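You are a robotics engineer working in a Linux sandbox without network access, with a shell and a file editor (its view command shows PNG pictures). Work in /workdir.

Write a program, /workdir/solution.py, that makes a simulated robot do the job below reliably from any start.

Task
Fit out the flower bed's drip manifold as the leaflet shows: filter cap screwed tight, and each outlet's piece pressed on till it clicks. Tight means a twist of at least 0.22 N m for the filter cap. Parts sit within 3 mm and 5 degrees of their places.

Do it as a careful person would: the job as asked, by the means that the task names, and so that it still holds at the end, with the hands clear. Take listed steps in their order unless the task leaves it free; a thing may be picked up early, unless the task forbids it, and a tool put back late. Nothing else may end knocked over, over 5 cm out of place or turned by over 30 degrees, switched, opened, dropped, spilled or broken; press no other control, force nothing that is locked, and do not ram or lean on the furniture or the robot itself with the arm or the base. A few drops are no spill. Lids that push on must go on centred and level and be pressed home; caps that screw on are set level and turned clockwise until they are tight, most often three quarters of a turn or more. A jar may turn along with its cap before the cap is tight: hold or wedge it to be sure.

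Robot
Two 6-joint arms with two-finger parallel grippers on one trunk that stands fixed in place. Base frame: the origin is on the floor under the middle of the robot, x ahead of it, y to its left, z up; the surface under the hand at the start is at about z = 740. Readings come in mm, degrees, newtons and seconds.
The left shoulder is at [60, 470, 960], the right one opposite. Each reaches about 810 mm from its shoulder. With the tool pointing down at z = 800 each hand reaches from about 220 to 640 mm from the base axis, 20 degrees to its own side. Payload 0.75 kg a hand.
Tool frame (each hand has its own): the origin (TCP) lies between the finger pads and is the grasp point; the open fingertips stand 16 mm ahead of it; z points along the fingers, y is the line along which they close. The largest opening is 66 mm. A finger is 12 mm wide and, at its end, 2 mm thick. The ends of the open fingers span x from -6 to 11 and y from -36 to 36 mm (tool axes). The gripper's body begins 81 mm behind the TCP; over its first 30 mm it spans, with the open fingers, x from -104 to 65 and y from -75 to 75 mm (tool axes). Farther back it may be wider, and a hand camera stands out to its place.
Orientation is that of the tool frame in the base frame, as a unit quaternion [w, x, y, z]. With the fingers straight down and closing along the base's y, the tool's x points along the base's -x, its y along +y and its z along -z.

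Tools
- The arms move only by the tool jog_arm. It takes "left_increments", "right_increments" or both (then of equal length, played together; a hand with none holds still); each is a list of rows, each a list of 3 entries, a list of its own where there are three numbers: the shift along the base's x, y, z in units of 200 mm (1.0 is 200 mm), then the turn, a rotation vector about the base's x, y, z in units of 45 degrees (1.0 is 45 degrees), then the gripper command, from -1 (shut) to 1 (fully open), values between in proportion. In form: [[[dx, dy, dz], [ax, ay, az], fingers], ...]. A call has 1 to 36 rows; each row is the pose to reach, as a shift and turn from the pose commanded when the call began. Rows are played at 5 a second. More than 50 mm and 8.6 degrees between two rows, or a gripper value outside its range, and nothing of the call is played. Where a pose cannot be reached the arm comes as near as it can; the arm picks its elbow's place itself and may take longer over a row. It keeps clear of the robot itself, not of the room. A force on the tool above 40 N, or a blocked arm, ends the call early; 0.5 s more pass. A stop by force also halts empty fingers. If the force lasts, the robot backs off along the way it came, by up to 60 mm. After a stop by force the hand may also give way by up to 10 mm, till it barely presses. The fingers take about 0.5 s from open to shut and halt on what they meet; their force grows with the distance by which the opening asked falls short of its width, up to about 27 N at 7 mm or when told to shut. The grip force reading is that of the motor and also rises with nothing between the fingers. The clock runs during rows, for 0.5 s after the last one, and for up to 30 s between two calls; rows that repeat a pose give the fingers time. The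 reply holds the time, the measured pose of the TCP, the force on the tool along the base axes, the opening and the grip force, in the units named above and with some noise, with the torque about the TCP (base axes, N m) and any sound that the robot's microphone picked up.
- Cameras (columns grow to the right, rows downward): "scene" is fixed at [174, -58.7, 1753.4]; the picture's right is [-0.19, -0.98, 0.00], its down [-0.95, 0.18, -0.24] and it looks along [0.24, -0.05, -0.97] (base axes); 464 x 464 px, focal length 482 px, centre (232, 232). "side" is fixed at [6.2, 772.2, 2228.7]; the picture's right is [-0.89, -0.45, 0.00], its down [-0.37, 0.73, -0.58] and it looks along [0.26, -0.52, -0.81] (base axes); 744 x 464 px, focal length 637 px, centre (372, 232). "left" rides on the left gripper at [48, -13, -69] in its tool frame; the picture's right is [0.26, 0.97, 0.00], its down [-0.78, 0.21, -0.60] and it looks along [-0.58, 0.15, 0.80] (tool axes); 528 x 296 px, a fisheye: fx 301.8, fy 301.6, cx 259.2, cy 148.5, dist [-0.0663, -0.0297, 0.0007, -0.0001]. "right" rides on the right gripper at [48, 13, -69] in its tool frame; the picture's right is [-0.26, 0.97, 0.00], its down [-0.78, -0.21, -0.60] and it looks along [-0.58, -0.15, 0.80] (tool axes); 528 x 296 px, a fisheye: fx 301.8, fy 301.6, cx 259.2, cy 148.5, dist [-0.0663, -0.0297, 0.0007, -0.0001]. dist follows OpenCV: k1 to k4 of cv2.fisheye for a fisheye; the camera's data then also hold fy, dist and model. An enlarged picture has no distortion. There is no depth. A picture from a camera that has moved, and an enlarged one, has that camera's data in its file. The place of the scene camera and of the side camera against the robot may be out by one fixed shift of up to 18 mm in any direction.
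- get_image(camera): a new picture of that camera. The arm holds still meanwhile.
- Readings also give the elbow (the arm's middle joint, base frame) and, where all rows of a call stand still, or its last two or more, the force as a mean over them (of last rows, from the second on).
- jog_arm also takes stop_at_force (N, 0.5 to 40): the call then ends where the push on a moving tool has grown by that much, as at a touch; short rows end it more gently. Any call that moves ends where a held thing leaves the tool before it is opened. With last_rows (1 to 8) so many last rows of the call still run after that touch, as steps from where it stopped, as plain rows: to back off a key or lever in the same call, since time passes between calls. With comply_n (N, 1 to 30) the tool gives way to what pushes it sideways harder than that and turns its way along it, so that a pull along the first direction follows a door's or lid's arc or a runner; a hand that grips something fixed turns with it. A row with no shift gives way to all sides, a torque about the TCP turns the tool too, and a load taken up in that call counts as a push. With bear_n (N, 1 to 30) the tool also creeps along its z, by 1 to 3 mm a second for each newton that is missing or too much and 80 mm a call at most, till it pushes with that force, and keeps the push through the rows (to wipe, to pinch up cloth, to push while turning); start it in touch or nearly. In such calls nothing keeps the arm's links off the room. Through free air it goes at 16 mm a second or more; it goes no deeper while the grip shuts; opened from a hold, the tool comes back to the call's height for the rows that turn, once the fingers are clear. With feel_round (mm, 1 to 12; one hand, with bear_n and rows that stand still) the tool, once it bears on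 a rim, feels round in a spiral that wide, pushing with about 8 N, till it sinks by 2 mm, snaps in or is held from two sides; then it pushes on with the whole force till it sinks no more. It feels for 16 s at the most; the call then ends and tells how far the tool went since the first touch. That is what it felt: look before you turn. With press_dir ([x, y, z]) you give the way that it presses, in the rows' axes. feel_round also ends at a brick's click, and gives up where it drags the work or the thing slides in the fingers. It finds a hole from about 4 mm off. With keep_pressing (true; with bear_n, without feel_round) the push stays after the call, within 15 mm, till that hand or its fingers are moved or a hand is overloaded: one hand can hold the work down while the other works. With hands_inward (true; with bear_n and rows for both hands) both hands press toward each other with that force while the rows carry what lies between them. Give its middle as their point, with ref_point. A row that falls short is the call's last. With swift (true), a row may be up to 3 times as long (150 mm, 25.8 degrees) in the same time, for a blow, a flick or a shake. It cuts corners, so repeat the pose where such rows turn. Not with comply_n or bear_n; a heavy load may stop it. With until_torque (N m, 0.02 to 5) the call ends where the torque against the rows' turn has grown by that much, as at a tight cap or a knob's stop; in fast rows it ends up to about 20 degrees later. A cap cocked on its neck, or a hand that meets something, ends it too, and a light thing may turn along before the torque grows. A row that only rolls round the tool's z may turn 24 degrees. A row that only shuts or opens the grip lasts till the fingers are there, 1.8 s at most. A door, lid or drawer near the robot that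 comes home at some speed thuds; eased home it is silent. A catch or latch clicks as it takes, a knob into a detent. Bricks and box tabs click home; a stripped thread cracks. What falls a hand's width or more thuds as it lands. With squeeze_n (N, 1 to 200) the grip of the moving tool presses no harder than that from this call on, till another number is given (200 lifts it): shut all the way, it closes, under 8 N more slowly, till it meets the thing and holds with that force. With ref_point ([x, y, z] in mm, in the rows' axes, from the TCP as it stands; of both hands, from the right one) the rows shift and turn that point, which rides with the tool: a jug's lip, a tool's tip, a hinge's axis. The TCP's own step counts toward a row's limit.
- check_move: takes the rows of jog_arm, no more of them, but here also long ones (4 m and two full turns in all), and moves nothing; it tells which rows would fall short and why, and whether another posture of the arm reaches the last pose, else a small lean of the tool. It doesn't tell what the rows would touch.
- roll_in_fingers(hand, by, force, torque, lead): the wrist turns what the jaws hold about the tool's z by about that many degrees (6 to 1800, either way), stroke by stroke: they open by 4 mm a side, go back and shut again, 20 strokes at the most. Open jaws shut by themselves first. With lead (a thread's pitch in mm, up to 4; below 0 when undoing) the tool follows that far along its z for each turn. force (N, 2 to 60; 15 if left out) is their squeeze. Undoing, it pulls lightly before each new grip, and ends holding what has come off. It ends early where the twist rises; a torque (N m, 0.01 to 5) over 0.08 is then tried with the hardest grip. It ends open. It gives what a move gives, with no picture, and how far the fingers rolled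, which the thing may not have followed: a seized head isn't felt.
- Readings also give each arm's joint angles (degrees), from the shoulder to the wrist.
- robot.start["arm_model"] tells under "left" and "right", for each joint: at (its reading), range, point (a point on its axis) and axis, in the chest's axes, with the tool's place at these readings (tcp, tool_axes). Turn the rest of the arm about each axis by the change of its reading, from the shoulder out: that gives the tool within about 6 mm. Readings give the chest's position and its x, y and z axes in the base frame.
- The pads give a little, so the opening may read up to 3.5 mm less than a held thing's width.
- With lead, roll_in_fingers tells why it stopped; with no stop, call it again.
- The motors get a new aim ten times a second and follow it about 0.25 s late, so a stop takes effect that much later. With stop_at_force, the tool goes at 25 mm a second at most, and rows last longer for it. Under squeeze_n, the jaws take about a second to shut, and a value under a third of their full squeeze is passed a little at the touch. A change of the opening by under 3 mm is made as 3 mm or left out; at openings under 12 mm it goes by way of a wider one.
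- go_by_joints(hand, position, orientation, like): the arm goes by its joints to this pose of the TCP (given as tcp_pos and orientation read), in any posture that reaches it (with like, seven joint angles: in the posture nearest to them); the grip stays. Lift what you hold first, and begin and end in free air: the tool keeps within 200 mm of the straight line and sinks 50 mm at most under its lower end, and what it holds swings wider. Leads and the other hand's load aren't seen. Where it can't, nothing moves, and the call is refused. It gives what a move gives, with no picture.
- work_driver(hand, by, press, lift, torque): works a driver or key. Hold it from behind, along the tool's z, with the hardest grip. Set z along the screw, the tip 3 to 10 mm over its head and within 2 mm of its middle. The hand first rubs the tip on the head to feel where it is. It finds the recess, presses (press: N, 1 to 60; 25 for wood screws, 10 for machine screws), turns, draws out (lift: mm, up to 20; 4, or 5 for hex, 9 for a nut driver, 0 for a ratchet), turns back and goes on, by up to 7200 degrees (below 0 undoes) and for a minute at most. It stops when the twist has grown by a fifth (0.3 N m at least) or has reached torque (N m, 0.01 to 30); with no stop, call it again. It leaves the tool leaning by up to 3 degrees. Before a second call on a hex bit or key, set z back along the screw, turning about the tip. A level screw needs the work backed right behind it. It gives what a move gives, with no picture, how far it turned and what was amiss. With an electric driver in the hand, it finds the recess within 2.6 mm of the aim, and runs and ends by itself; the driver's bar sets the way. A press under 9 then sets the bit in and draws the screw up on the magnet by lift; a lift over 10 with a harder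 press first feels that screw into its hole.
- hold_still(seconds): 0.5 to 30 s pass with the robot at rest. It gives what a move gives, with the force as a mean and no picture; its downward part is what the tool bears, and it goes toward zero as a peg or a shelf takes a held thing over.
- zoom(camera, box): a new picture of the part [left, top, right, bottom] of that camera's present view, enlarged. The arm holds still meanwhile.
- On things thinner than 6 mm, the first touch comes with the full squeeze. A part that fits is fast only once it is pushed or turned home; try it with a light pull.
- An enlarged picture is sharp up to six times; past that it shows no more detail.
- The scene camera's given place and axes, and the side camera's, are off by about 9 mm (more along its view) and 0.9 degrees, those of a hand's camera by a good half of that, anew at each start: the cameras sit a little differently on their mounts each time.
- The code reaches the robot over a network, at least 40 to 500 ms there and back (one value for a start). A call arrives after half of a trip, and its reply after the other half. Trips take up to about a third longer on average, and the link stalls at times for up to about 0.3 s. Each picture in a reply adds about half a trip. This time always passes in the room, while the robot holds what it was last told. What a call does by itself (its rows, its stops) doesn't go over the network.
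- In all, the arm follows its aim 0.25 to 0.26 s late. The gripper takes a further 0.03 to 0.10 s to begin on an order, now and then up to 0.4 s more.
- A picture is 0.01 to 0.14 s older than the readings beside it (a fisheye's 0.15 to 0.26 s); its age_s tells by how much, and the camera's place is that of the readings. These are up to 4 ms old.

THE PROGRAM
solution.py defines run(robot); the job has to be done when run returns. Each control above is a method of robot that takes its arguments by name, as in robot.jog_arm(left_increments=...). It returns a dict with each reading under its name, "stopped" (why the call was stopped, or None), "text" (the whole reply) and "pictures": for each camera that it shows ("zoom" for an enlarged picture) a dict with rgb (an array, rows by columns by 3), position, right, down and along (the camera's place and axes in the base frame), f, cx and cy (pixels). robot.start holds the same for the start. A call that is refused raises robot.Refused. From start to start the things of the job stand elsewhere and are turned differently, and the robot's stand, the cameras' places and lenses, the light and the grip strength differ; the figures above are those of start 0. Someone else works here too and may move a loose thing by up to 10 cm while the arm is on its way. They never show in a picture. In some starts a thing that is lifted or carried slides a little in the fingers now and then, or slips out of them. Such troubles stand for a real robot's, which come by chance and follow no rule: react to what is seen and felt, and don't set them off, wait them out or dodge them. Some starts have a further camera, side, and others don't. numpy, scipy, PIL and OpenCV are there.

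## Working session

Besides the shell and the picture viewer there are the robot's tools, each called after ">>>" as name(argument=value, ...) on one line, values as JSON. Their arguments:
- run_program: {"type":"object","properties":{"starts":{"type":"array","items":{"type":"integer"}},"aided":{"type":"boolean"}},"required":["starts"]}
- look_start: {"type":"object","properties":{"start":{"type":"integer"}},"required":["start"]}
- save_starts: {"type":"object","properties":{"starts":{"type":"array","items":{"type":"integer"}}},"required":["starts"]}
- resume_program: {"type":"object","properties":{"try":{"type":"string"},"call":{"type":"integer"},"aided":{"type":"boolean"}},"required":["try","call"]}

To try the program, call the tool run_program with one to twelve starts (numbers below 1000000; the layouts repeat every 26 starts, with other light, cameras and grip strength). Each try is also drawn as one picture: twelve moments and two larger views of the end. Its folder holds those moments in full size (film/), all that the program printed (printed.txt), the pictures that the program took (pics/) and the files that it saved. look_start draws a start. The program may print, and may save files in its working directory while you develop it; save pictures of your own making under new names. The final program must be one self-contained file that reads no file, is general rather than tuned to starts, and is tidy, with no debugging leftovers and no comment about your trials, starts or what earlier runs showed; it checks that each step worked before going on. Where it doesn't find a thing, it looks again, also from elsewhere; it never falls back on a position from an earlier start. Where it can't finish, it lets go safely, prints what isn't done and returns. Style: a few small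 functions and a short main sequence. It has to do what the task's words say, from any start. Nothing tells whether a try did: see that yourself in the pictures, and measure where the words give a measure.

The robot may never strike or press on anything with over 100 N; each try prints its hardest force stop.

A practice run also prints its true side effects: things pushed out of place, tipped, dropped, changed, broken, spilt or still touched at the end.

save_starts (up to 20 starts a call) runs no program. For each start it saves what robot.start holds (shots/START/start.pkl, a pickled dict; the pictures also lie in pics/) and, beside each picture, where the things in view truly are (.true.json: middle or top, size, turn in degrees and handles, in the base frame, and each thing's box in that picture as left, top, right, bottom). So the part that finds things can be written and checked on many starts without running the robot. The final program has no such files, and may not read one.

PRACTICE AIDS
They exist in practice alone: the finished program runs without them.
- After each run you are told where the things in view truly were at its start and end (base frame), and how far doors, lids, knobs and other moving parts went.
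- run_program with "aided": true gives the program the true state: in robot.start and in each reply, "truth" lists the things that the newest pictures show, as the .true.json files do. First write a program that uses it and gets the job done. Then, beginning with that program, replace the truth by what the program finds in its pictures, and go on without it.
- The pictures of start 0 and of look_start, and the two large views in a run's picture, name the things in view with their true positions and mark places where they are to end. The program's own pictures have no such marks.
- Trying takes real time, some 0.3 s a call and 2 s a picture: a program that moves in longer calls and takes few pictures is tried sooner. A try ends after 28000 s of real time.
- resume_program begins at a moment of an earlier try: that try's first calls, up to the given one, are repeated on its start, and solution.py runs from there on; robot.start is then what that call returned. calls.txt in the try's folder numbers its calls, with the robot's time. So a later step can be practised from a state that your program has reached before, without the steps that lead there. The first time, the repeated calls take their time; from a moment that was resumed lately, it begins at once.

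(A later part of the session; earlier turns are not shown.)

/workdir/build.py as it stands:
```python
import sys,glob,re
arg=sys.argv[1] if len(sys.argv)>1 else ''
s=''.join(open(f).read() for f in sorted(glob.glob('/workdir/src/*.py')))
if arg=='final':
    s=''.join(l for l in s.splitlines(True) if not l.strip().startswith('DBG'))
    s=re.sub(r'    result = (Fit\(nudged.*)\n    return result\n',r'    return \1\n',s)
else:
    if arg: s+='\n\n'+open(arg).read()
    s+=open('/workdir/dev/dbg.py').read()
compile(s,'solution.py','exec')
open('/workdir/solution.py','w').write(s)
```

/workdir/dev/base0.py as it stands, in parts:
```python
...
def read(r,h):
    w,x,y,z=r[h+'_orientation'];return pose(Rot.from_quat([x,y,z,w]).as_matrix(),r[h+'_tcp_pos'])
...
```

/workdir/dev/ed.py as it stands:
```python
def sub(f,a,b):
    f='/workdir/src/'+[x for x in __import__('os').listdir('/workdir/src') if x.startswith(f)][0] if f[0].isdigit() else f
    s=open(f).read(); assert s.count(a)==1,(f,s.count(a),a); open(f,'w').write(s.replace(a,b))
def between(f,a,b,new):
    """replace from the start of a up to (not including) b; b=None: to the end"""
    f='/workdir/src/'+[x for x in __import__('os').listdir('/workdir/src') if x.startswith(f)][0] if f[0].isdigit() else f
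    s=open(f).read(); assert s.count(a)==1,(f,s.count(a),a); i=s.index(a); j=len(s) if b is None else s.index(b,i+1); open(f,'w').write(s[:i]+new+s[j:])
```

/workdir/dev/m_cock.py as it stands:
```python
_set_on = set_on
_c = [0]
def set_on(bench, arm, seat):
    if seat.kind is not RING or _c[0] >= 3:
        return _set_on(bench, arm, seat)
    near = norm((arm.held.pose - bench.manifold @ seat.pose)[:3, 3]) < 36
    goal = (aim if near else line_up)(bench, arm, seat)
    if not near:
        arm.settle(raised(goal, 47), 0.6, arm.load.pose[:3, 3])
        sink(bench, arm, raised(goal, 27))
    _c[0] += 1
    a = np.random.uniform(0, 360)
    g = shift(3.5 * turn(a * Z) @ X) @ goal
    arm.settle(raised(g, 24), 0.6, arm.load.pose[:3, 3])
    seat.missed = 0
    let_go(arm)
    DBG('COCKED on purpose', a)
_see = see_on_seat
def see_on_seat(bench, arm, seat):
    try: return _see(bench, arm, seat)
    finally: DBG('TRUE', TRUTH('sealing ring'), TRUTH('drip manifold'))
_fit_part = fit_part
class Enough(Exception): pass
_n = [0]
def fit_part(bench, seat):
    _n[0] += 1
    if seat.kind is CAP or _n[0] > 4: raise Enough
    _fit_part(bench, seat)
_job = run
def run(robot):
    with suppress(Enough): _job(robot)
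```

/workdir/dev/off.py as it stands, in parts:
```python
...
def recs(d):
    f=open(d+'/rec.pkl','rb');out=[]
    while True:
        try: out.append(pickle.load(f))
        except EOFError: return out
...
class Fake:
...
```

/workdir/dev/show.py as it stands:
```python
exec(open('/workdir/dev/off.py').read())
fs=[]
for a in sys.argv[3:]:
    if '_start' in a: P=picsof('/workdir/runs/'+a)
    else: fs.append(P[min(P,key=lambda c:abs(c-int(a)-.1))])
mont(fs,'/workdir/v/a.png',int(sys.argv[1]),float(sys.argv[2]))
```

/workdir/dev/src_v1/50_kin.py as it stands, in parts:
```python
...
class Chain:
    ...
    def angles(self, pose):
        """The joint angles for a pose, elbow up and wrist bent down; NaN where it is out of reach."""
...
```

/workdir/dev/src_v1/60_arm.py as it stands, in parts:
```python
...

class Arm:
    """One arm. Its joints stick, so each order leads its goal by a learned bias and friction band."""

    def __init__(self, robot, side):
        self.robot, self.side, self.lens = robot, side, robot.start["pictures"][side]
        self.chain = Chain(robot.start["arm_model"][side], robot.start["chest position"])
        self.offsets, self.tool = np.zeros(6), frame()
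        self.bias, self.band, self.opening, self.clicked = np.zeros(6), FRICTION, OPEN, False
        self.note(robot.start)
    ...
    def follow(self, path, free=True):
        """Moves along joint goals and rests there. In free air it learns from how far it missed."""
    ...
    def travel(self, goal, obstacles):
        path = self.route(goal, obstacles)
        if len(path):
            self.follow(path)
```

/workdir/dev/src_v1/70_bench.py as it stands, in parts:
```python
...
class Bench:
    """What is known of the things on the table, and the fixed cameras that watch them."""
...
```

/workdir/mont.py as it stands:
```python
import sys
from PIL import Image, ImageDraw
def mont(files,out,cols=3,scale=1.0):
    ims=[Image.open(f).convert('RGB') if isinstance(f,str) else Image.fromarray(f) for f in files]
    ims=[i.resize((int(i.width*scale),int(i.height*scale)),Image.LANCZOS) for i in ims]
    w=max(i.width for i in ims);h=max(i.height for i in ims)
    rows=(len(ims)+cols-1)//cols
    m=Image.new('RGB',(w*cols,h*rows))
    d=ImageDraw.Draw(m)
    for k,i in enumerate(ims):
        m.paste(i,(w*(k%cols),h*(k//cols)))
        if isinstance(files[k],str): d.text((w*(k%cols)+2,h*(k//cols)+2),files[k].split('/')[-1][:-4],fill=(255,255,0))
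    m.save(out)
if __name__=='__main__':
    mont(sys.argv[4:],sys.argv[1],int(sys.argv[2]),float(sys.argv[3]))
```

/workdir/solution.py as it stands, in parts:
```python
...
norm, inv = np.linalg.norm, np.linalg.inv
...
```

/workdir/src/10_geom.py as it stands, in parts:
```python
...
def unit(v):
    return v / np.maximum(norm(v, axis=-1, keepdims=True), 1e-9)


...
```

```bash
cd /workdir; grep -v -E " mv | gap |s seat |recognise|furniture|SETBACK|sighting|adjust|regain|mount|TRUE" runs/036_start58/log.txt | cut -c1-70 | sed -n '/PLAN sealing/,$p' | paste - - | head -50; python3 - <<'E'
exec(open('/workdir/dev/off.py').read())
np.set_printoptions(precision=1,suppress=True,linewidth=200)
b=Bench(Fake(58));ch=b.arms[1].chain
prev=None
for name,call,x in recs('/workdir/runs/036_start58'):
    if name=='note' and x[0]=='right':
        q=ch.angles(x[3])
        if x[7]: print(call,x[3][:3,3],q,'dq',q-prev,'F',np.array(x[4]),np.array(x[5]))
        prev=q
E
cat src/50_kin.py
```

```text
#88 273s PLAN sealing ring left 0.40 True	#91 286s pick sealing ring 0.86 [-0.7 -0.3  1.2  0.   0.   0. ]
#97 304s gripped 33.70 2.80 [ 1.64 -2.27  1.05] 12.00	#99 306s hold sealing ring 0.77 179.07 [-1.2 -0.2 -0.4 -1.5 -1.5 -0.3]
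#101 315s hold sealing ring 0.78 179.81 [-0.1 -0.1  0.2 -0.3 -0.1  0.3	#105 326s PLAN sealing ring right 0.54 False
#110 348s pick sealing ring 0.74 [ 2.2  1.2 -2.1  0.  -0.  -0. ]	#117 368s gripped 33.70 3.50 [0.38 1.22 1.16] 29.71
#119 371s hold sealing ring 0.86 201.05 [-0.9 -0.4  2.  -2.8 -0.3 -1.9	#123 383s hold sealing ring 0.87 204.31 [ 0.1 -0.1 -0.3 -0.7  0.1 -1.5
#125 392s lower sealing ring [-0.64  0.02  0.75] w 46.90	#133 410s COCKED on purpose 173.36
#133 410s poise right 0.45 36.00	#136 414s on seat sealing ring 0.74 112.53 [  1.3   1.6  15.1  18.3  3
#139 424s on seat sealing ring 0.81 157.47 [  0.5   0.7  14.3  19.6  3	#139 424s level_ring right differ 2.30 tilt 69.75 roll 1.69 slant 33.7
#143 437s hold sealing ring 0.70 86.37 [-1.  -0.2  0.5 -0.2  0.4  0.1]	#146 444s hold sealing ring 0.77 128.26 [-0.1 -0.   0.1  0.1 -0.2 -0. 
#155 468s COCKED on purpose 141.98	#155 468s poise right 0.45 36.00
#156 470s TEXT right ['stopped in row 4 (right hand): the force on the	#161 482s TEXT right ['stopped in row 5 (right hand): the force on the
#165 488s TEXT right ['stopped in row 4 (right hand): the force on the	#169 494s TEXT right ['stopped in row 5 (right hand): the force on the
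#173 500s TEXT right ['stopped in row 5 (right hand): the force on the	#217 674s calibrated [496.59  11.34 740.  ] 140.83 [([-2.51,  0.01, -0
#218 674s camera scene 0.67	#219 674s camera side 0.65
#227 674s poise right 0.22 36.00	#231 703s on seat sealing ring 0.82 122.82 [ 0.2  1.8 15.2 19.9 33.2 8
#234 715s on seat sealing ring 0.75 147.96 [ 1.   0.  14.1 20.8 34.3 7	#234 715s level_ring right differ 1.57 tilt 61.42 roll -15.36 slant 27
#238 728s hold sealing ring 0.73 87.81 [-0.6  0.   0.2  0.2  0.2 -0.1]	#241 736s hold sealing ring 0.79 155.16 [-0.2 -0.2  0.3 -0.4 -0.3  0.2
#246 750s COCKED on purpose 165.39	#246 750s poise right 0.45 36.00
#247 752s TEXT right ['stopped in row 4 (right hand): the force on the	#252 768s TEXT right ['stopped in row 21 (right hand): the force on th
#256 774s TEXT right ['stopped in row 4 (right hand): the force on the	#260 781s TEXT right ['stopped in row 5 (right hand): the force on the
#275 799s poise right 0.22 36.00	#279 824s on seat sealing ring 0.74 119.83 [  1.5   1.5  15.   17.3  3
#282 834s on seat sealing ring 0.80 156.43 [  0.8   0.7  14.4  18.   3	#282 834s level_ring right differ 2.08 tilt 70.18 roll 2.65 slant 33.9
#288 852s hold sealing ring 0.65 73.54 [-0.6 -0.2  0.6 -0.2  0.4  0.1]	#291 859s hold sealing ring 0.70 132.35 [-0.2  0.   0.3  0.1 -0.3 -0.1
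#295 873s lower sealing ring [ 0.1  -0.31 -1.75] w 45.50	#296 873s hold sealing ring 0.85 119.32 [ 0.1 -0.  -0.1  0.   0.1 -0. 
#296 873s rim -6.81 0.17	#299 882s poise right 0.45 36.00
#300 883s TEXT right ['stopped in row 4 (right hand): the force on the	#305 896s TEXT right ['stopped in row 6 (right hand): the force on the
#309 902s TEXT right ['stopped in row 5 (right hand): the force on the	#313 909s TEXT right ['stopped in row 8 (right hand): the force on the
#317 915s TEXT right ['stopped in row 5 (right hand): the force on the	#332 935s real 653.32 cpu 91.62
156 [575.3 -57.9 873.9] [ 45.5  57.5  37.8 -25.9  64.4  62. ] dq [-0.6 -1.9  2.9  0.7 -2.8 -2.7] F [-23.2 -25.9  -1.1] [ 0.3 -0.1  0.2]
161 [580.5 -66.2 916.9] [ 44.6  57.2  30.1 -24.2  72.   57.3] dq [-0.9 -0.4  1.5  0.4 -0.1 -0.7] F [-20.6 -21.6  -3.9] [ 0.3 -0.1  0.2]
165 [583.5 -75.2 915.9] [ 43.8  56.5  31.4 -24.1  72.   57. ] dq [-0.8 -0.5  1.9  0.2 -0.4 -0.2] F [-21.6 -21.8  -5.8] [ 0.3 -0.1  0.2]
169 [589.6 -89.5 919.8] [ 42.4  55.2  33.  -23.7  72.   56.2] dq [-1.4 -1.1  1.2  0.3  0.3 -0.7] F [-21.  -19.5  -3.7] [ 0.2 -0.1  0.1]
173 [ 594.2 -100.6  920.9] [ 41.4  54.6  33.8 -23.5  72.2  55.6] dq [-1.1 -0.7  1.8  0.1 -0.4 -0.2] F [-7.8 -8.2 -1.4] [-0.  -0.   0.1]
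247 [572.9 -60.4 866.9] [ 43.4  59.8  32.4 -17.   68.9  51.7] dq [-0.  -0.8  1.   0.   0.5 -0.1] F [-16.  -15.4  -1.1] [0.2 0.  0. ]
252 [ 604.8 -137.   927.5] [ 35.9  53.9  31.7 -14.9  76.8  45.2] dq [-7.4 -7.3  9.2  1.3 -0.3 -3.6] F [-7.2 -5.9 -1. ] [-0.1 -0.   0. ]
256 [ 607.4 -146.   921.9] [ 35.1  53.5  33.5 -14.8  76.1  44.9] dq [-0.9 -0.6  1.6  0.1 -0.3 -0.4] F [-24.7 -18.   -5.9] [ 0.1 -0.3  0.1]
260 [ 611.3 -161.3  919.6] [ 33.7  52.5  35.7 -14.7  75.6  44.2] dq [-1.4 -0.9  1.5  0.1  0.3 -0.8] F [-24.1 -16.4  -5.1] [ 0.1 -0.2  0.1]
300 [577.  -57.5 856.6] [ 45.7  60.8  34.5 -26.6  65.7  63. ] dq [-0.2 -0.8  1.5  0.7 -1.5 -1.8] F [-23.5 -25.9  -0.5] [ 0.3 -0.2  0.2]
305 [584.5 -70.2 896.6] [ 44.3  59.6  29.1 -24.9  72.   58.6] dq [-1.4 -0.8  1.1  0.3  0.3 -0.8] F [-24.4 -25.9  -2.6] [ 0.3 -0.2  0.1]
309 [588.8 -81.9 891. ] [ 43.3  59.1  30.8 -24.9  71.7  58.6] dq [-1.1 -0.6  1.7  0.3 -0.2 -0.2] F [-20.3 -19.5  -2.8] [ 0.1 -0.2  0.1]
313 [ 598.2 -105.4  897. ] [ 41.   57.3  32.9 -24.1  72.1  57.1] dq [-2.2 -2.   3.3  0.6 -0.3 -1.1] F [4.6 4.7 1.7] [-0.2  0.3 -0.1]
317 [ 603.2 -120.9  897.1] [ 39.6  56.3  34.7 -23.9  72.1  56.3] dq [-1.4 -1.1  1.9  0.1  0.  -0.8] F [-24.3 -21.5  -2.5] [ 0.1 -0.1  0.1]


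# ---------------------------------------------------------------- arm kinematics
def about(axis, angles):
    return turn(np.multiply.outer(angles, axis))


class Chain:
    """Waist, shoulder, elbow and a three-axis wrist; every method takes stacks of poses or angles."""

    def __init__(self, model, chest):
        points = np.array(model["point"] + [model["tcp"]]) + chest
        self.shoulder, upper = points[1], points[3] - points[1]
        self.upper, self.fore, self.tool = norm(upper), norm(points[5] - points[3]), norm(points[7] - points[5])
        self.sense = np.sign(model["axis"][0][2]) ** np.array([1, 0, 0, 1, 0, 1])
        ahead = about(Z, model["at"][0] * self.sense[0]) @ X
        self.crook = np.degrees(np.arctan2(upper @ ahead, upper[2])) - model["at"][1]
        self.limits = np.delete(model["range"], 2, 0).T

    def links(self, angles):
        """The elbow's place, the wrist's place and the forearm's axes."""
        q = (angles * self.sense).T
        elbow = self.shoulder + about(Z, q[0]) @ about(Y, q[1] + self.crook) @ Z * self.upper
        forearm = about(Z, q[0]) @ about(Y, q[1] + q[2])
        return elbow, elbow + forearm @ Z * self.fore, forearm

    def pose(self, angles):
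        q, (_, wrist, forearm) = (angles * self.sense).T, self.links(angles)
        pose = np.zeros(wrist.shape[:-1] + (4, 4)) + np.eye(4)
        pose[..., :3, :3] = forearm @ about(Z, q[3]) @ about(Y, q[4]) @ about(Z, q[5])
        pose[..., :3, 3] = wrist + pose[..., :3, 2] * self.tool
        return pose

    def angles(self, pose):
        """The joint angles for a pose, elbow up and wrist bent down; NaN where it is out of reach."""
        x, y, z = (pose[..., :3, 3] - self.tool * pose[..., :3, 2] - self.shoulder).T
        cosine = (x * x + y * y + z * z - self.upper ** 2 - self.fore ** 2) / (2 * self.upper * self.fore)
        bend = np.arccos(np.clip(cosine, -1, 1))
        lean = np.arctan2(np.hypot(x, y), z) - np.arctan2(np.sin(bend), self.upper / self.fore + np.cos(bend))
        waist, lean, bend = np.degrees([np.arctan2(y, x), lean, bend])
        w = np.swapaxes(about(Z, waist) @ about(Y, lean + bend), -1, -2) @ pose[..., :3, :3]
        wrist = np.degrees([np.arctan2(w[..., 1, 2], w[..., 0, 2]), np.arccos(np.clip(w[..., 2, 2], -1, 1)),
                            np.arctan2(w[..., 2, 1], -w[..., 2, 0])])
        angles = np.stack([waist, lean - self.crook, bend + self.crook, *wrist], -1) * self.sense
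        return np.where((cosine < 1)[..., None], angles, np.nan)
```

```bash
cd /workdir && cat > dev/t_stops.py <<'E'
exec(open('/workdir/dev/off.py').read())
import os
np.set_printoptions(precision=1,suppress=True,linewidth=200)
b=Bench(Fake(58));ch={a.side:a.chain for a in b.arms}
for d in sorted(sum((glob.glob('/workdir/runs/'+p) for p in sys.argv[1:]),[])):
    if not os.path.exists(d+'/log.txt'): continue
    L=[(int(l.split()[0][1:]),l) for l in open(d+'/log.txt') if l[0]=='#']
    prev={};n=0
    for name,call,x in recs(d):
        if name!='note': continue
        q=ch[x[0]].angles(x[3]);p=prev.get(x[0],q);prev[x[0]]=q
        if x[7] and 'force' in x[7]:
            out=unit((x[3][:3,3]-ch[x[0]].shoulder)*(1,1,0));F=np.array(x[4])
            ctx=[l for c,l in L if c<call and ' mv ' not in l and 'regain' not in l and 'gap' not in l][-1]
            mv=[l for c,l in L if c==call and ' mv ' in l]
            print(d.split('/')[-1],call,'row',x[7].split()[3],'q',q[1:3],'dq',(q-p)[1:3],'Frad %.0f Fz %.0f'%(F@out,F[2]),'n',mv[0].split()[4] if mv else '-',' '.join(ctx.split()[2:5]))
E
python3 dev/t_stops.py '02[1-9]*' '03[0-5]*'
```

```text
023_start5 743 row 7 q [46.6 60.6] dq [-0. -0.] Frad 18 Fz 34 n - press 19 [-0.48
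026_start12 148 row 5 q [54.4 51.7] dq [-0.3  1.2] Frad -5 Fz -4 n 2 lower filter cap
027_start18 509 row 7 q [59.5 44.3] dq [ 0.8 -1. ] Frad -1 Fz 1 n 4 hold stopper 0.65
028_start136 124 row 5 q [64.8 30.3] dq [-0.4  0.9] Frad -33 Fz 0 n 1 hold sealing ring
028_start82 399 row 4 q [58.3 48. ] dq [-0.2  0.5] Frad 2 Fz -0 n 5 press 19 [-0.44
030_start802 452 row 5 q [55.1 53.7] dq [-0.1  0.1] Frad -5 Fz 1 n - press 25 [
034_start10 181 row 9 q [51.9 69.4] dq [-0.7  0.1] Frad -11 Fz -0 n 7 SETBACK the sealing
034_start10 185 row 4 q [48.2 73.5] dq [-3.7  4. ] Frad -17 Fz 5 n 37 furniture scene 0.65
035_start32 163 row 18 q [62.8 34. ] dq [-1.6 -1.5] Frad 7 Fz -0 n 7 hold sealing ring
035_start32 168 row 15 q [57.1 32.1] dq [-4.7  5.2] Frad -30 Fz -4 n 38 SETBACK the right
035_start32 172 row 4 q [56.6 33.4] dq [-0.5  1.6] Frad -32 Fz -4 n 37 SETBACK the right
035_start32 176 row 4 q [56.  34.7] dq [-0.7  1.7] Frad -32 Fz -4 n 36 SETBACK the right
```

```bash
cd /workdir && cat > /tmp/e.py <<'E'
exec(open('/workdir/dev/ed.py').read())
sub('60','''class Arm:''','''def shoulder_first(start, path):
    """A stretched arm that draws in reads its own friction as a hard push. Returns the path with the
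    shoulder's lift made before the elbow bends, which keeps the reading low and the hand high."""
    stretched = int(np.cumprod(np.r_[start[2], path[:-1, 2]] < 41).sum())
    if not stretched or path[:stretched, 1].min() > start[1]:
        return path
    top, lifted, path = path[:stretched, 1].argmin(), start.copy(), path.copy()
    lifted[1] = path[:top, 1] = path[top, 1]
    return np.vstack([np.linspace(start, lifted, 6)[1:], lifted, lifted, path])


class Arm:''')
sub('60','''            self.follow(path)
''','''            self.follow(shoulder_first(self.joints, path))
''')
E
python3 /tmp/e.py && tail -6 src/60_arm.py && python3 build.py dev/m_cock.py
```

```text
        return max(options, key=lambda option: option[0])[2]

    def travel(self, goal, obstacles):
        path = self.route(goal, obstacles)
        if len(path):
            self.follow(shoulder_first(self.joints, path))
```

>>> run_program(starts=[58,32], aided=true)

```text
start 58: the program ran to its end; ended at 587 s after 199 calls; force stops 0; side effects: none; picture: runs/037_start58/film.png
truly, at the start (base frame, mm): drip manifold middle [498.0, 13.0, 781.0], turned 141.0 degrees; filter screen middle [387.0, 260.0, 771.0], turned 118.0 degrees; sealing ring middle [593.0, 218.0, 744.0], turned -44.0 degrees; filter cap middle [484.0, 264.0, 762.0], turned 52.0 degrees; dripper middle [507.0, -272.0, 751.0], turned 17.0 degrees; sprayer middle [586.0, -360.0, 750.0], turned -139.0 degrees; dripper middle [527.0, -353.0, 751.0], turned 176.0 degrees; bubbler middle [323.0, -355.0, 752.0], turned -36.0 degrees; dripper middle [574.0, -178.0, 751.0], turned 163.0 degrees; stopper middle [634.0, -189.0, 749.0], turned -164.0 degrees
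truly, at the end (base frame, mm): drip manifold middle [498.0, 12.0, 781.0], turned 141.0 degrees; filter screen middle [582.0, -56.0, 811.0], turned 33.0 degrees; sealing ring middle [581.0, -56.0, 804.0], turned -117.0 degrees; filter cap middle [484.0, 264.0, 762.0], turned 52.0 degrees; dripper middle [507.0, -272.0, 751.0], turned 17.0 degrees; sprayer middle [586.0, -360.0, 750.0], turned -139.0 degrees; dripper middle [527.0, -353.0, 751.0], turned 176.0 degrees; bubbler middle [323.0, -355.0, 752.0], turned -36.0 degrees; dripper middle [574.0, -178.0, 751.0], turned 163.0 degrees; stopper middle [634.0, -189.0, 749.0], turned -164.0 degrees; manifold leaflet middle [815.0, 148.0, 873.0], turned -85.0 degrees

start 32: the program ran to its end; ended at 501 s after 195 calls; force stops 0; side effects: none; picture: runs/037_start32/film.png
truly, at the start (base frame, mm): drip manifold middle [498.0, 13.0, 781.0], turned 141.0 degrees; filter screen middle [387.0, 260.0, 771.0], turned 118.0 degrees; sealing ring middle [593.0, 218.0, 744.0], turned -44.0 degrees; filter cap middle [484.0, 264.0, 762.0], turned 52.0 degrees; dripper middle [507.0, -272.0, 751.0], turned 17.0 degrees; sprayer middle [586.0, -360.0, 750.0], turned -139.0 degrees; dripper middle [527.0, -353.0, 751.0], turned 176.0 degrees; bubbler middle [323.0, -355.0, 752.0], turned -36.0 degrees; dripper middle [575.0, -178.0, 751.0], turned 163.0 degrees; stopper middle [634.0, -189.0, 749.0], turned -164.0 degrees; manifold leaflet middle [815.0, 148.0, 873.0], turned -85.0 degrees
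truly, at the end (base frame, mm): drip manifold middle [498.0, 13.0, 781.0], turned 141.0 degrees; filter screen middle [581.0, -56.0, 811.0], turned 29.0 degrees; sealing ring middle [583.0, -56.0, 804.0], turned 80.0 degrees; filter cap middle [484.0, 264.0, 762.0], turned 52.0 degrees; dripper middle [507.0, -272.0, 751.0], turned 17.0 degrees; sprayer middle [586.0, -360.0, 750.0], turned -139.0 degrees; dripper middle [527.0, -353.0, 751.0], turned 176.0 degrees; bubbler middle [323.0, -355.0, 752.0], turned -36.0 degrees; dripper middle [575.0, -178.0, 751.0], turned 163.0 degrees; stopper middle [634.0, -189.0, 749.0], turned -164.0 degrees; manifold leaflet middle [815.0, 148.0, 873.0], turned -85.0 degrees
Setback: the sealing ring is not where it was
```

```bash
cd /workdir && python3 build.py final && cp solution.py dev/final_v2.py && wc -l solution.py && awk 'length>120{print FILENAME": "FNR}' solution.py; grep -n -i -E "DBG|truth|open\(|pickle|start [0-9]|run [0-9]" solution.py; python3 -m pyflakes solution.py 2>&1 | head; python3 -c "
import random;random.seed(77)
for L in (6,11,17,25,19,18): print(random.randrange(2000,38000)*26+L,end=' ')"; echo
```

```text
1678 solution.py
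python3.13: No module named pyflakes
482618 607319 388223 461785 381075 248058 
```

>>> run_program(starts=[88818,496523,487702,545362,161100,318302,482618,607319,388223,461785,381075,248058])

```text
start 88818: the program ran to its end; ended at 1159 s after 498 calls; force stops 0; side effects: none; picture: runs/038_start88818/film.png
truly, at the start (base frame, mm): drip manifold middle [387.0, 172.0, 781.0], turned -30.0 degrees; filter screen middle [411.0, 487.0, 771.0], turned 99.0 degrees; sealing ring middle [580.0, 354.0, 744.0], turned 50.0 degrees; filter cap middle [521.0, 557.0, 762.0], turned -21.0 degrees; dripper middle [453.0, -83.0, 751.0], turned -14.0 degrees; sprayer middle [476.0, -7.0, 750.0], turned -16.0 degrees; dripper middle [614.0, 146.0, 751.0], turned -152.0 degrees; bubbler middle [594.0, 199.0, 752.0], turned 3.0 degrees; dripper middle [394.0, -157.0, 751.0], turned -3.0 degrees; stopper middle [278.0, -100.0, 749.0], turned -126.0 degrees; manifold leaflet middle [799.0, 207.0, 873.0], turned -77.0 degrees
truly, at the end (base frame, mm): drip manifold middle [388.0, 171.0, 781.0], turned -30.0 degrees; filter screen middle [294.0, 225.0, 811.0], turned 108.0 degrees; sealing ring middle [294.0, 224.0, 804.0], turned -158.0 degrees; filter cap middle [294.0, 225.0, 830.0], turned -46.0 degrees; dripper middle [344.0, 196.0, 815.0], turned -86.0 degrees; sprayer middle [376.0, 178.0, 824.0], turned -101.0 degrees; dripper middle [407.0, 160.0, 815.0], turned 33.0 degrees; bubbler middle [438.0, 143.0, 817.0], turned 50.0 degrees; dripper middle [469.0, 125.0, 815.0], turned -98.0 degrees; stopper middle [501.0, 107.0, 809.0], turned -15.0 degrees
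The filter cap stopped at a twist of 0.90 N m.
Done: the filter cap is tight and all six pieces have clicked home.

start 496523: the program ran to its end; ended at 1027 s after 513 calls; force stops 0; side effects: none; picture: runs/038_start496523/film.png
truly, at the start (base frame, mm): drip manifold middle [519.0, 42.0, 781.0], turned -62.0 degrees; filter screen middle [560.0, 257.0, 771.0], turned -57.0 degrees; sealing ring middle [464.0, 260.0, 744.0], turned -85.0 degrees; filter cap middle [464.0, 350.0, 762.0], turned 119.0 degrees; dripper middle [449.0, -383.0, 751.0], turned 114.0 degrees; sprayer middle [344.0, -264.0, 750.0], turned 168.0 degrees; dripper middle [490.0, -233.0, 751.0], turned 79.0 degrees; bubbler middle [334.0, -13.0, 752.0], turned -22.0 degrees; dripper middle [403.0, -241.0, 751.0], turned -20.0 degrees; stopper middle [625.0, -211.0, 749.0], turned 79.0 degrees
truly, at the end (base frame, mm): drip manifold middle [517.0, 42.0, 781.0], turned -62.0 degrees; filter screen middle [466.0, 138.0, 811.0], turned -68.0 degrees; sealing ring middle [467.0, 138.0, 804.0], turned -95.0 degrees; filter cap middle [467.0, 137.0, 830.0], turned 83.0 degrees; dripper middle [494.0, 86.0, 815.0], turned -100.0 degrees; sprayer middle [511.0, 54.0, 824.0], turned -112.0 degrees; dripper middle [528.0, 23.0, 815.0], turned -118.0 degrees; bubbler middle [545.0, -9.0, 817.0], turned -103.0 degrees; dripper middle [562.0, -41.0, 815.0], turned -91.0 degrees; stopper middle [578.0, -73.0, 809.0], turned 140.0 degrees
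Setback: the filter cap is not where it was
The filter cap stopped at a twist of 0.48 N m.
Done: the filter cap is tight and all six pieces have clicked home.

start 487702: the program ran to its end; ended at 973 s after 469 calls; force stops 0; side effects: none; picture: runs/038_start487702/film.png
truly, at the start (base frame, mm): drip manifold middle [434.0, -87.0, 781.0], turned -28.0 degrees; filter screen middle [311.0, 124.0, 771.0], turned -32.0 degrees; sealing ring middle [573.0, 125.0, 744.0], turned -158.0 degrees; filter cap middle [436.0, 121.0, 762.0], turned 6.0 degrees; dripper middle [511.0, -257.0, 751.0], turned -50.0 degrees; sprayer middle [572.0, -355.0, 750.0], turned 61.0 degrees; dripper middle [477.0, -330.0, 751.0], turned -83.0 degrees; bubbler middle [507.0, -430.0, 752.0], turned -103.0 degrees; dripper middle [429.0, -347.0, 751.0], turned 159.0 degrees; stopper middle [471.0, -488.0, 749.0], turned -169.0 degrees
truly, at the end (base frame, mm): drip manifold middle [434.0, -88.0, 781.0], turned -28.0 degrees; filter screen middle [338.0, -36.0, 811.0], turned 69.0 degrees; sealing ring middle [339.0, -37.0, 804.0], turned -180.0 degrees; filter cap middle [338.0, -37.0, 830.0], turned 49.0 degrees; dripper middle [390.0, -64.0, 815.0], turned -69.0 degrees; sprayer middle [421.0, -81.0, 824.0], turned -102.0 degrees; dripper middle [453.0, -98.0, 815.0], turned -67.0 degrees; bubbler middle [485.0, -115.0, 817.0], turned -92.0 degrees; dripper middle [517.0, -132.0, 815.0], turned -89.0 degrees; stopper middle [549.0, -149.0, 809.0], turned 10.0 degrees
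The filter cap stopped at a twist of 0.70 N m.
Done: the filter cap is tight and all six pieces have clicked home.

start 545362: the program ran to its end; ended at 1254 s after 572 calls; force stops 0; side effects: none; picture: runs/038_start545362/film.png
truly, at the start (base frame, mm): drip manifold middle [404.0, -27.0, 781.0], turned 137.0 degrees; filter screen middle [437.0, 331.0, 771.0], turned -157.0 degrees; sealing ring middle [473.0, 270.0, 744.0], turned -73.0 degrees; filter cap middle [667.0, 170.0, 762.0], turned 82.0 degrees; dripper middle [473.0, -222.0, 751.0], turned 169.0 degrees; sprayer middle [406.0, -408.0, 750.0], turned -80.0 degrees; dripper middle [639.0, -94.0, 751.0], turned 126.0 degrees; bubbler middle [709.0, -401.0, 752.0], turned 20.0 degrees; dripper middle [516.0, -444.0, 751.0], turned 6.0 degrees; stopper middle [307.0, -257.0, 749.0], turned -167.0 degrees
truly, at the end (base frame, mm): drip manifold middle [404.0, -26.0, 781.0], turned 137.0 degrees; filter screen middle [484.0, -100.0, 811.0], turned -119.0 degrees; sealing ring middle [484.0, -99.0, 804.0], turned -21.0 degrees; filter cap middle [484.0, -99.0, 830.0], turned 70.0 degrees; dripper middle [335.0, 38.0, 815.0], turned -173.0 degrees; sprayer middle [415.0, -36.0, 824.0], turned 158.0 degrees; dripper middle [388.0, -11.0, 815.0], turned -157.0 degrees; bubbler middle [362.0, 13.0, 817.0], turned -176.0 degrees; dripper middle [441.0, -60.0, 815.0], turned 179.0 degrees; stopper middle [309.0, 62.0, 809.0], turned -31.0 degrees
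The filter cap stopped at a twist of 0.40 N m.
Done: the filter cap is tight and all six pieces have clicked home.

start 161100: the program ran to its end; ended at 1110 s after 503 calls; force stops 0; side effects: none; picture: runs/038_start161100/film.png
truly, at the start (base frame, mm): drip manifold middle [523.0, 21.0, 781.0], turned -85.0 degrees; filter screen middle [371.0, 85.0, 771.0], turned 63.0 degrees; sealing ring middle [372.0, 394.0, 744.0], turned 119.0 degrees; filter cap middle [587.0, 351.0, 762.0], turned -43.0 degrees; dripper middle [405.0, -312.0, 751.0], turned 133.0 degrees; sprayer middle [373.0, -150.0, 750.0], turned 61.0 degrees; dripper middle [419.0, -69.0, 751.0], turned 4.0 degrees; bubbler middle [596.0, -313.0, 752.0], turned 12.0 degrees; dripper middle [682.0, -217.0, 751.0], turned 169.0 degrees; stopper middle [645.0, -56.0, 749.0], turned -150.0 degrees
truly, at the end (base frame, mm): drip manifold middle [522.0, 21.0, 781.0], turned -85.0 degrees; filter screen middle [512.0, 129.0, 811.0], turned -148.0 degrees; sealing ring middle [511.0, 128.0, 804.0], turned -116.0 degrees; filter cap middle [512.0, 128.0, 830.0], turned -152.0 degrees; dripper middle [530.0, -73.0, 815.0], turned -92.0 degrees; sprayer middle [520.0, 35.0, 824.0], turned -177.0 degrees; dripper middle [523.0, -1.0, 815.0], turned -171.0 degrees; bubbler middle [527.0, -37.0, 817.0], turned -80.0 degrees; dripper middle [517.0, 71.0, 815.0], turned -147.0 degrees; stopper middle [533.0, -109.0, 809.0], turned -162.0 degrees
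The filter cap stopped at a twist of 0.55 N m.
Done: the filter cap is tight and all six pieces have clicked home.

start 318302: the program ran to its end; ended at 1094 s after 489 calls; force stops 0; side effects: none; picture: runs/038_start318302/film.png
truly, at the start (base frame, mm): drip manifold middle [462.0, 49.0, 781.0], turned -158.0 degrees; filter screen middle [548.0, 359.0, 771.0], turned -28.0 degrees; sealing ring middle [616.0, 324.0, 744.0], turned 10.0 degrees; filter cap middle [465.0, 284.0, 762.0], turned -176.0 degrees; dripper middle [520.0, -298.0, 751.0], turned -18.0 degrees; sprayer middle [612.0, -159.0, 750.0], turned -30.0 degrees; dripper middle [398.0, -134.0, 751.0], turned -135.0 degrees; bubbler middle [548.0, -110.0, 752.0], turned 27.0 degrees; dripper middle [373.0, -326.0, 751.0], turned -110.0 degrees; stopper middle [498.0, -129.0, 749.0], turned 138.0 degrees
truly, at the end (base frame, mm): drip manifold middle [462.0, 49.0, 781.0], turned -158.0 degrees; filter screen middle [562.0, 90.0, 811.0], turned -120.0 degrees; sealing ring middle [562.0, 88.0, 804.0], turned -35.0 degrees; filter cap middle [562.0, 89.0, 830.0], turned 57.0 degrees; dripper middle [375.0, 15.0, 815.0], turned -177.0 degrees; sprayer middle [475.0, 55.0, 824.0], turned -106.0 degrees; dripper middle [442.0, 41.0, 815.0], turned -90.0 degrees; bubbler middle [408.0, 28.0, 817.0], turned -172.0 degrees; dripper middle [509.0, 68.0, 815.0], turned -102.0 degrees; stopper middle [341.0, 2.0, 809.0], turned 120.0 degrees
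The filter cap stopped at a twist of 0.94 N m.
Done: the filter cap is tight and all six pieces have clicked home.

start 482618: the program ran to its end; ended at 1329 s after 595 calls; force stops 0; side effects: none; picture: runs/038_start482618/film.png
truly, at the start (base frame, mm): drip manifold middle [498.0, 13.0, 781.0], turned 141.0 degrees; filter screen middle [387.0, 260.0, 771.0], turned 118.0 degrees; sealing ring middle [593.0, 218.0, 744.0], turned -44.0 degrees; filter cap middle [484.0, 264.0, 762.0], turned 52.0 degrees; dripper middle [507.0, -272.0, 751.0], turned 17.0 degrees; sprayer middle [586.0, -360.0, 750.0], turned -139.0 degrees; dripper middle [527.0, -353.0, 751.0], turned 176.0 degrees; bubbler middle [323.0, -355.0, 752.0], turned -36.0 degrees; dripper middle [574.0, -178.0, 751.0], turned 163.0 degrees; stopper middle [634.0, -189.0, 749.0], turned -164.0 degrees
truly, at the end (base frame, mm): drip manifold middle [498.0, 12.0, 781.0], turned 140.0 degrees; filter screen middle [580.0, -56.0, 811.0], turned 10.0 degrees; sealing ring middle [580.0, -57.0, 804.0], turned -117.0 degrees; filter cap middle [581.0, -57.0, 830.0], turned -33.0 degrees; dripper middle [426.0, 72.0, 815.0], turned -171.0 degrees; sprayer middle [509.0, 3.0, 824.0], turned 172.0 degrees; dripper middle [481.0, 26.0, 815.0], turned -156.0 degrees; bubbler middle [453.0, 49.0, 817.0], turned 175.0 degrees; dripper middle [537.0, -20.0, 815.0], turned 167.0 degrees; stopper middle [398.0, 95.0, 809.0], turned -106.0 degrees
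The filter cap stopped at a twist of 0.73 N m.
Setback: the green dripper is not where it was
Done: the filter cap is tight and all six pieces have clicked home.

start 607319: the program ran to its end; ended at 1273 s after 539 calls; force stops 0; side effects: none; picture: runs/038_start607319/film.png
truly, at the start (base frame, mm): drip manifold middle [490.0, 0.0, 781.0], turned -90.0 degrees; filter screen middle [539.0, 198.0, 771.0], turned -7.0 degrees; sealing ring middle [278.0, 15.0, 744.0], turned -111.0 degrees; filter cap middle [489.0, 304.0, 762.0], turned 137.0 degrees; dripper middle [641.0, -289.0, 751.0], turned 36.0 degrees; sprayer middle [285.0, -331.0, 750.0], turned 32.0 degrees; dripper middle [380.0, 105.0, 751.0], turned -103.0 degrees; bubbler middle [566.0, -304.0, 752.0], turned 14.0 degrees; dripper middle [315.0, -270.0, 751.0], turned 57.0 degrees; stopper middle [361.0, -97.0, 749.0], turned 131.0 degrees
truly, at the end (base frame, mm): drip manifold middle [490.0, 0.0, 781.0], turned -90.0 degrees; filter screen middle [491.0, 108.0, 811.0], turned -19.0 degrees; sealing ring middle [490.0, 108.0, 804.0], turned -9.0 degrees; filter cap middle [490.0, 108.0, 830.0], turned -89.0 degrees; dripper middle [490.0, 50.0, 815.0], turned -161.0 degrees; sprayer middle [490.0, 14.0, 824.0], turned 172.0 degrees; dripper middle [490.0, -22.0, 815.0], turned 179.0 degrees; bubbler middle [490.0, -58.0, 817.0], turned -70.0 degrees; dripper middle [490.0, -94.0, 815.0], turned -81.0 degrees; stopper middle [490.0, -130.0, 809.0], turned 173.0 degrees
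The filter cap stopped at a twist of 0.66 N m.
Done: the filter cap is tight and all six pieces have clicked home.

start 388223: the program ran to its end; ended at 1820 s after 816 calls; force stops 1, the hardest at 40 N; side effects: none; picture: runs/038_start388223/film.png
truly, at the start (base frame, mm): drip manifold middle [510.0, 21.0, 781.0], turned 101.0 degrees; filter screen middle [381.0, 31.0, 771.0], turned 125.0 degrees; sealing ring middle [437.0, 307.0, 744.0], turned 169.0 degrees; filter cap middle [354.0, -92.0, 762.0], turned 34.0 degrees; dripper middle [284.0, -362.0, 751.0], turned -175.0 degrees; sprayer middle [587.0, -410.0, 750.0], turned 70.0 degrees; dripper middle [417.0, -393.0, 751.0], turned -56.0 degrees; bubbler middle [492.0, -236.0, 752.0], turned -65.0 degrees; dripper middle [603.0, -294.0, 751.0], turned -58.0 degrees; stopper middle [400.0, -263.0, 749.0], turned -71.0 degrees; manifold leaflet middle [753.0, -166.0, 873.0], turned -90.0 degrees
truly, at the end (base frame, mm): drip manifold middle [545.0, 89.0, 781.0], turned 101.0 degrees; filter screen middle [564.0, -17.0, 811.0], turned 55.0 degrees; sealing ring middle [565.0, -16.0, 804.0], turned -131.0 degrees; filter cap middle [565.0, -17.0, 830.0], turned -83.0 degrees; dripper middle [554.0, 40.0, 815.0], turned 179.0 degrees; sprayer middle [547.0, 76.0, 824.0], turned 175.0 degrees; dripper middle [541.0, 111.0, 815.0], turned -162.0 degrees; bubbler middle [534.0, 147.0, 817.0], turned 87.0 degrees; dripper middle [528.0, 182.0, 815.0], turned 79.0 degrees; stopper middle [521.0, 217.0, 809.0], turned -162.0 degrees
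Setback: the left hand's camera does not make out the manifold
The filter cap stopped at a twist of 0.73 N m.
Setback: the green dripper has not clicked
Done: the filter cap is tight and all six pieces have clicked home.

start 461785: the program ran to its end; ended at 1184 s after 570 calls; force stops 0; side effects: none; picture: runs/038_start461785/film.png
truly, at the start (base frame, mm): drip manifold middle [542.0, -54.0, 781.0], turned -89.0 degrees; filter screen middle [423.0, 38.0, 771.0], turned 73.0 degrees; sealing ring middle [494.0, 190.0, 744.0], turned 67.0 degrees; filter cap middle [641.0, -37.0, 762.0], turned -87.0 degrees; dripper middle [672.0, -233.0, 751.0], turned 144.0 degrees; sprayer middle [499.0, -323.0, 750.0], turned -173.0 degrees; dripper middle [408.0, -68.0, 751.0], turned 81.0 degrees; bubbler middle [342.0, -460.0, 752.0], turned 118.0 degrees; dripper middle [379.0, -346.0, 751.0], turned 23.0 degrees; stopper middle [559.0, -266.0, 749.0], turned -144.0 degrees
truly, at the end (base frame, mm): drip manifold middle [541.0, -55.0, 781.0], turned -89.0 degrees; filter screen middle [538.0, 52.0, 811.0], turned 140.0 degrees; sealing ring middle [538.0, 53.0, 804.0], turned 144.0 degrees; filter cap middle [539.0, 53.0, 830.0], turned -76.0 degrees; dripper middle [540.0, -5.0, 815.0], turned 166.0 degrees; sprayer middle [541.0, -41.0, 824.0], turned 170.0 degrees; dripper middle [541.0, -77.0, 815.0], turned -178.0 degrees; bubbler middle [542.0, -113.0, 817.0], turned -88.0 degrees; dripper middle [543.0, -149.0, 815.0], turned -79.0 degrees; stopper middle [544.0, -185.0, 809.0], turned 119.0 degrees
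Setback: the sealing ring is not where it was
The filter cap stopped at a twist of 0.79 N m.
Done: the filter cap is tight and all six pieces have clicked home.

start 381075: the program ran to its end; ended at 1083 s after 517 calls; force stops 0; side effects: none; picture: runs/038_start381075/film.png
truly, at the start (base frame, mm): drip manifold middle [487.0, -14.0, 781.0], turned -1.0 degrees; filter screen middle [305.0, 107.0, 771.0], turned 111.0 degrees; sealing ring middle [628.0, 394.0, 744.0], turned -64.0 degrees; filter cap middle [594.0, 288.0, 762.0], turned 104.0 degrees; dripper middle [563.0, -162.0, 751.0], turned 28.0 degrees; sprayer middle [434.0, -265.0, 750.0], turned 178.0 degrees; dripper middle [431.0, -341.0, 751.0], turned -97.0 degrees; bubbler middle [495.0, -144.0, 752.0], turned 66.0 degrees; dripper middle [527.0, -253.0, 751.0], turned -90.0 degrees; stopper middle [629.0, -120.0, 749.0], turned 69.0 degrees
truly, at the end (base frame, mm): drip manifold middle [487.0, -15.0, 781.0], turned 0.0 degrees; filter screen middle [378.0, -13.0, 811.0], turned -4.0 degrees; sealing ring middle [379.0, -14.0, 804.0], turned -62.0 degrees; filter cap middle [379.0, -14.0, 830.0], turned -31.0 degrees; dripper middle [437.0, -14.0, 815.0], turned -60.0 degrees; sprayer middle [473.0, -15.0, 824.0], turned -96.0 degrees; dripper middle [509.0, -15.0, 815.0], turned -86.0 degrees; bubbler middle [545.0, -15.0, 817.0], turned -92.0 degrees; dripper middle [581.0, -16.0, 815.0], turned 47.0 degrees; stopper middle [617.0, -16.0, 809.0], turned 74.0 degrees
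The filter cap stopped at a twist of 0.66 N m.
Setback: the red dripper is not where it was
Done: the filter cap is tight and all six pieces have clicked home.

start 248058: the program ran to its end; ended at 1310 s after 520 calls; force stops 0; side effects: none; picture: runs/038_start248058/film.png
truly, at the start (base frame, mm): drip manifold middle [495.0, 94.0, 781.0], turned -1.0 degrees; filter screen middle [386.0, -71.0, 771.0], turned 120.0 degrees; sealing ring middle [444.0, 216.0, 744.0], turned -138.0 degrees; filter cap middle [585.0, 208.0, 762.0], turned 179.0 degrees; dripper middle [389.0, -134.0, 751.0], turned -34.0 degrees; sprayer middle [545.0, -390.0, 750.0], turned -146.0 degrees; dripper middle [382.0, -316.0, 751.0], turned -140.0 degrees; bubbler middle [556.0, -141.0, 752.0], turned -57.0 degrees; dripper middle [535.0, -269.0, 751.0], turned -125.0 degrees; stopper middle [471.0, -274.0, 749.0], turned 21.0 degrees
truly, at the end (base frame, mm): drip manifold middle [495.0, 93.0, 781.0], turned -1.0 degrees; filter screen middle [386.0, 95.0, 811.0], turned 83.0 degrees; sealing ring middle [388.0, 94.0, 804.0], turned -139.0 degrees; filter cap middle [387.0, 94.0, 830.0], turned 70.0 degrees; dripper middle [445.0, 94.0, 815.0], turned -92.0 degrees; sprayer middle [481.0, 93.0, 824.0], turned -107.0 degrees; dripper middle [517.0, 92.0, 815.0], turned -109.0 degrees; bubbler middle [553.0, 92.0, 817.0], turned 105.0 degrees; dripper middle [589.0, 91.0, 815.0], turned 86.0 degrees; stopper middle [625.0, 91.0, 809.0], turned 2.0 degrees
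The filter cap stopped at a twist of 0.86 N m.
Done: the filter cap is tight and all six pieces have clicked home.
```

```bash
cd /workdir; cmp solution.py dev/final_v2.py && echo same; ls runs/038_start388223 runs/038_start388223/film; sed -n 1,14p runs/038_start388223/calls.txt | tr '\n' ';'; python3 - <<'E'
import numpy as np
R={88818:[(388,171),(294,225),(294,224),(294,225),(344,196),(376,178),(407,160),(438,143),(469,125),(501,107)],
496523:[(517,42),(466,138),(467,138),(467,137),(494,86),(511,54),(528,23),(545,-9),(562,-41),(578,-73)],
487702:[(434,-88),(338,-36),(339,-37),(338,-37),(390,-64),(421,-81),(453,-98),(485,-115),(517,-132),(549,-149)],
545362:[(404,-26),(484,-100),(484,-99),(484,-99),(441,-60),(415,-36),(388,-11),(362,13),(335,38),(309,62)],
161100:[(522,21),(512,129),(511,128),(512,128),(517,71),(520,35),(523,-1),(527,-37),(530,-73),(533,-109)],
318302:[(462,49),(562,90),(562,88),(562,89),(509,68),(475,55),(442,41),(408,28),(375,15),(341,2)],
482618:[(498,12),(580,-56),(580,-57),(581,-57),(537,-20),(509,3),(481,26),(453,49),(426,72),(398,95)],
607319:[(490,0),(491,108),(490,108),(490,108),(490,50),(490,14),(490,-22),(490,-58),(490,-94),(490,-130)],
388223:[(545,89),(564,-17),(565,-16),(565,-17),(554,40),(547,76),(541,111),(534,147),(528,182),(521,217)],
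461785:[(541,-55),(538,52),(538,53),(539,53),(540,-5),(541,-41),(541,-77),(542,-113),(543,-149),(544,-185)],
381075:[(487,-15),(378,-13),(379,-14),(379,-14),(437,-14),(473,-15),(509,-15),(545,-15),(581,-16),(617,-16)],
248058:[(495,93),(386,95),(388,94),(387,94),(445,94),(481,93),(517,92),(553,92),(589,91),(625,91)]}
x=np.r_[-108,-108,-108,-50+36*np.arange(6)]
for s,p in R.items():
    p=np.array(p,float);d=p[1:]-p[0];u=x@d;u/=np.linalg.norm(u)
    print(s,np.linalg.norm(d-np.outer(x,u),axis=1).max().round(1),end='; ')
E
```

```text
same
runs/038_start388223:
calls.txt
film
film.png
pics
printed.txt
solution.py

runs/038_start388223/film:
00_0s.png
01_68s.png
02_132s.png
03_223s.png
04_310s.png
05_487s.png
06_670s.png
07_870s.png
08_1073s.png
09_1324s.png
10_1483s.png
11_1820s.png
1 0.9 s go_by_joints;2 8.8 s jog_arm;3 10.1 s jog_arm;4 10.9 s go_by_joints;5 17.0 s jog_arm;6 17.2 s get_image;7 19.2 s zoom;8 28.1 s jog_arm;9 28.3 s zoom;10 28.7 s zoom;11 35.9 s jog_arm;12 36.0 s zoom;13 44.7 s jog_arm;14 47.4 s jog_arm;88818 0.9; 496523 0.9; 487702 1.3; 545362 1.0; 161100 1.3; 318302 1.3; 482618 1.5; 607319 0.8; 388223 1.2; 461785 1.1; 381075 1.3; 248058 1.2; 
```

```bash
cd /workdir && python3 - <<'E'
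import sys,glob;sys.path.insert(0,'/workdir')
from PIL import Image
from mont import mont
fs=[sorted(glob.glob(d+'/film/*.png'))[-1] for d in sorted(glob.glob('runs/038_*'))]
print(Image.open(fs[0]).size, Image.open('runs/038_start388223/film.png').size)
mont(fs,'v/ends.png',4,min(1,450/Image.open(fs[0]).size[0]))
E
python3 dev/show.py 3 0.8 038_start388223 6 7 10 12 $(grep -E "get_image" runs/038_start388223/calls.txt | sed -n 2,3p | cut -d' ' -f1 | tr '\n' ' ')
```

```text
(640, 400) (1280, 1000)
```

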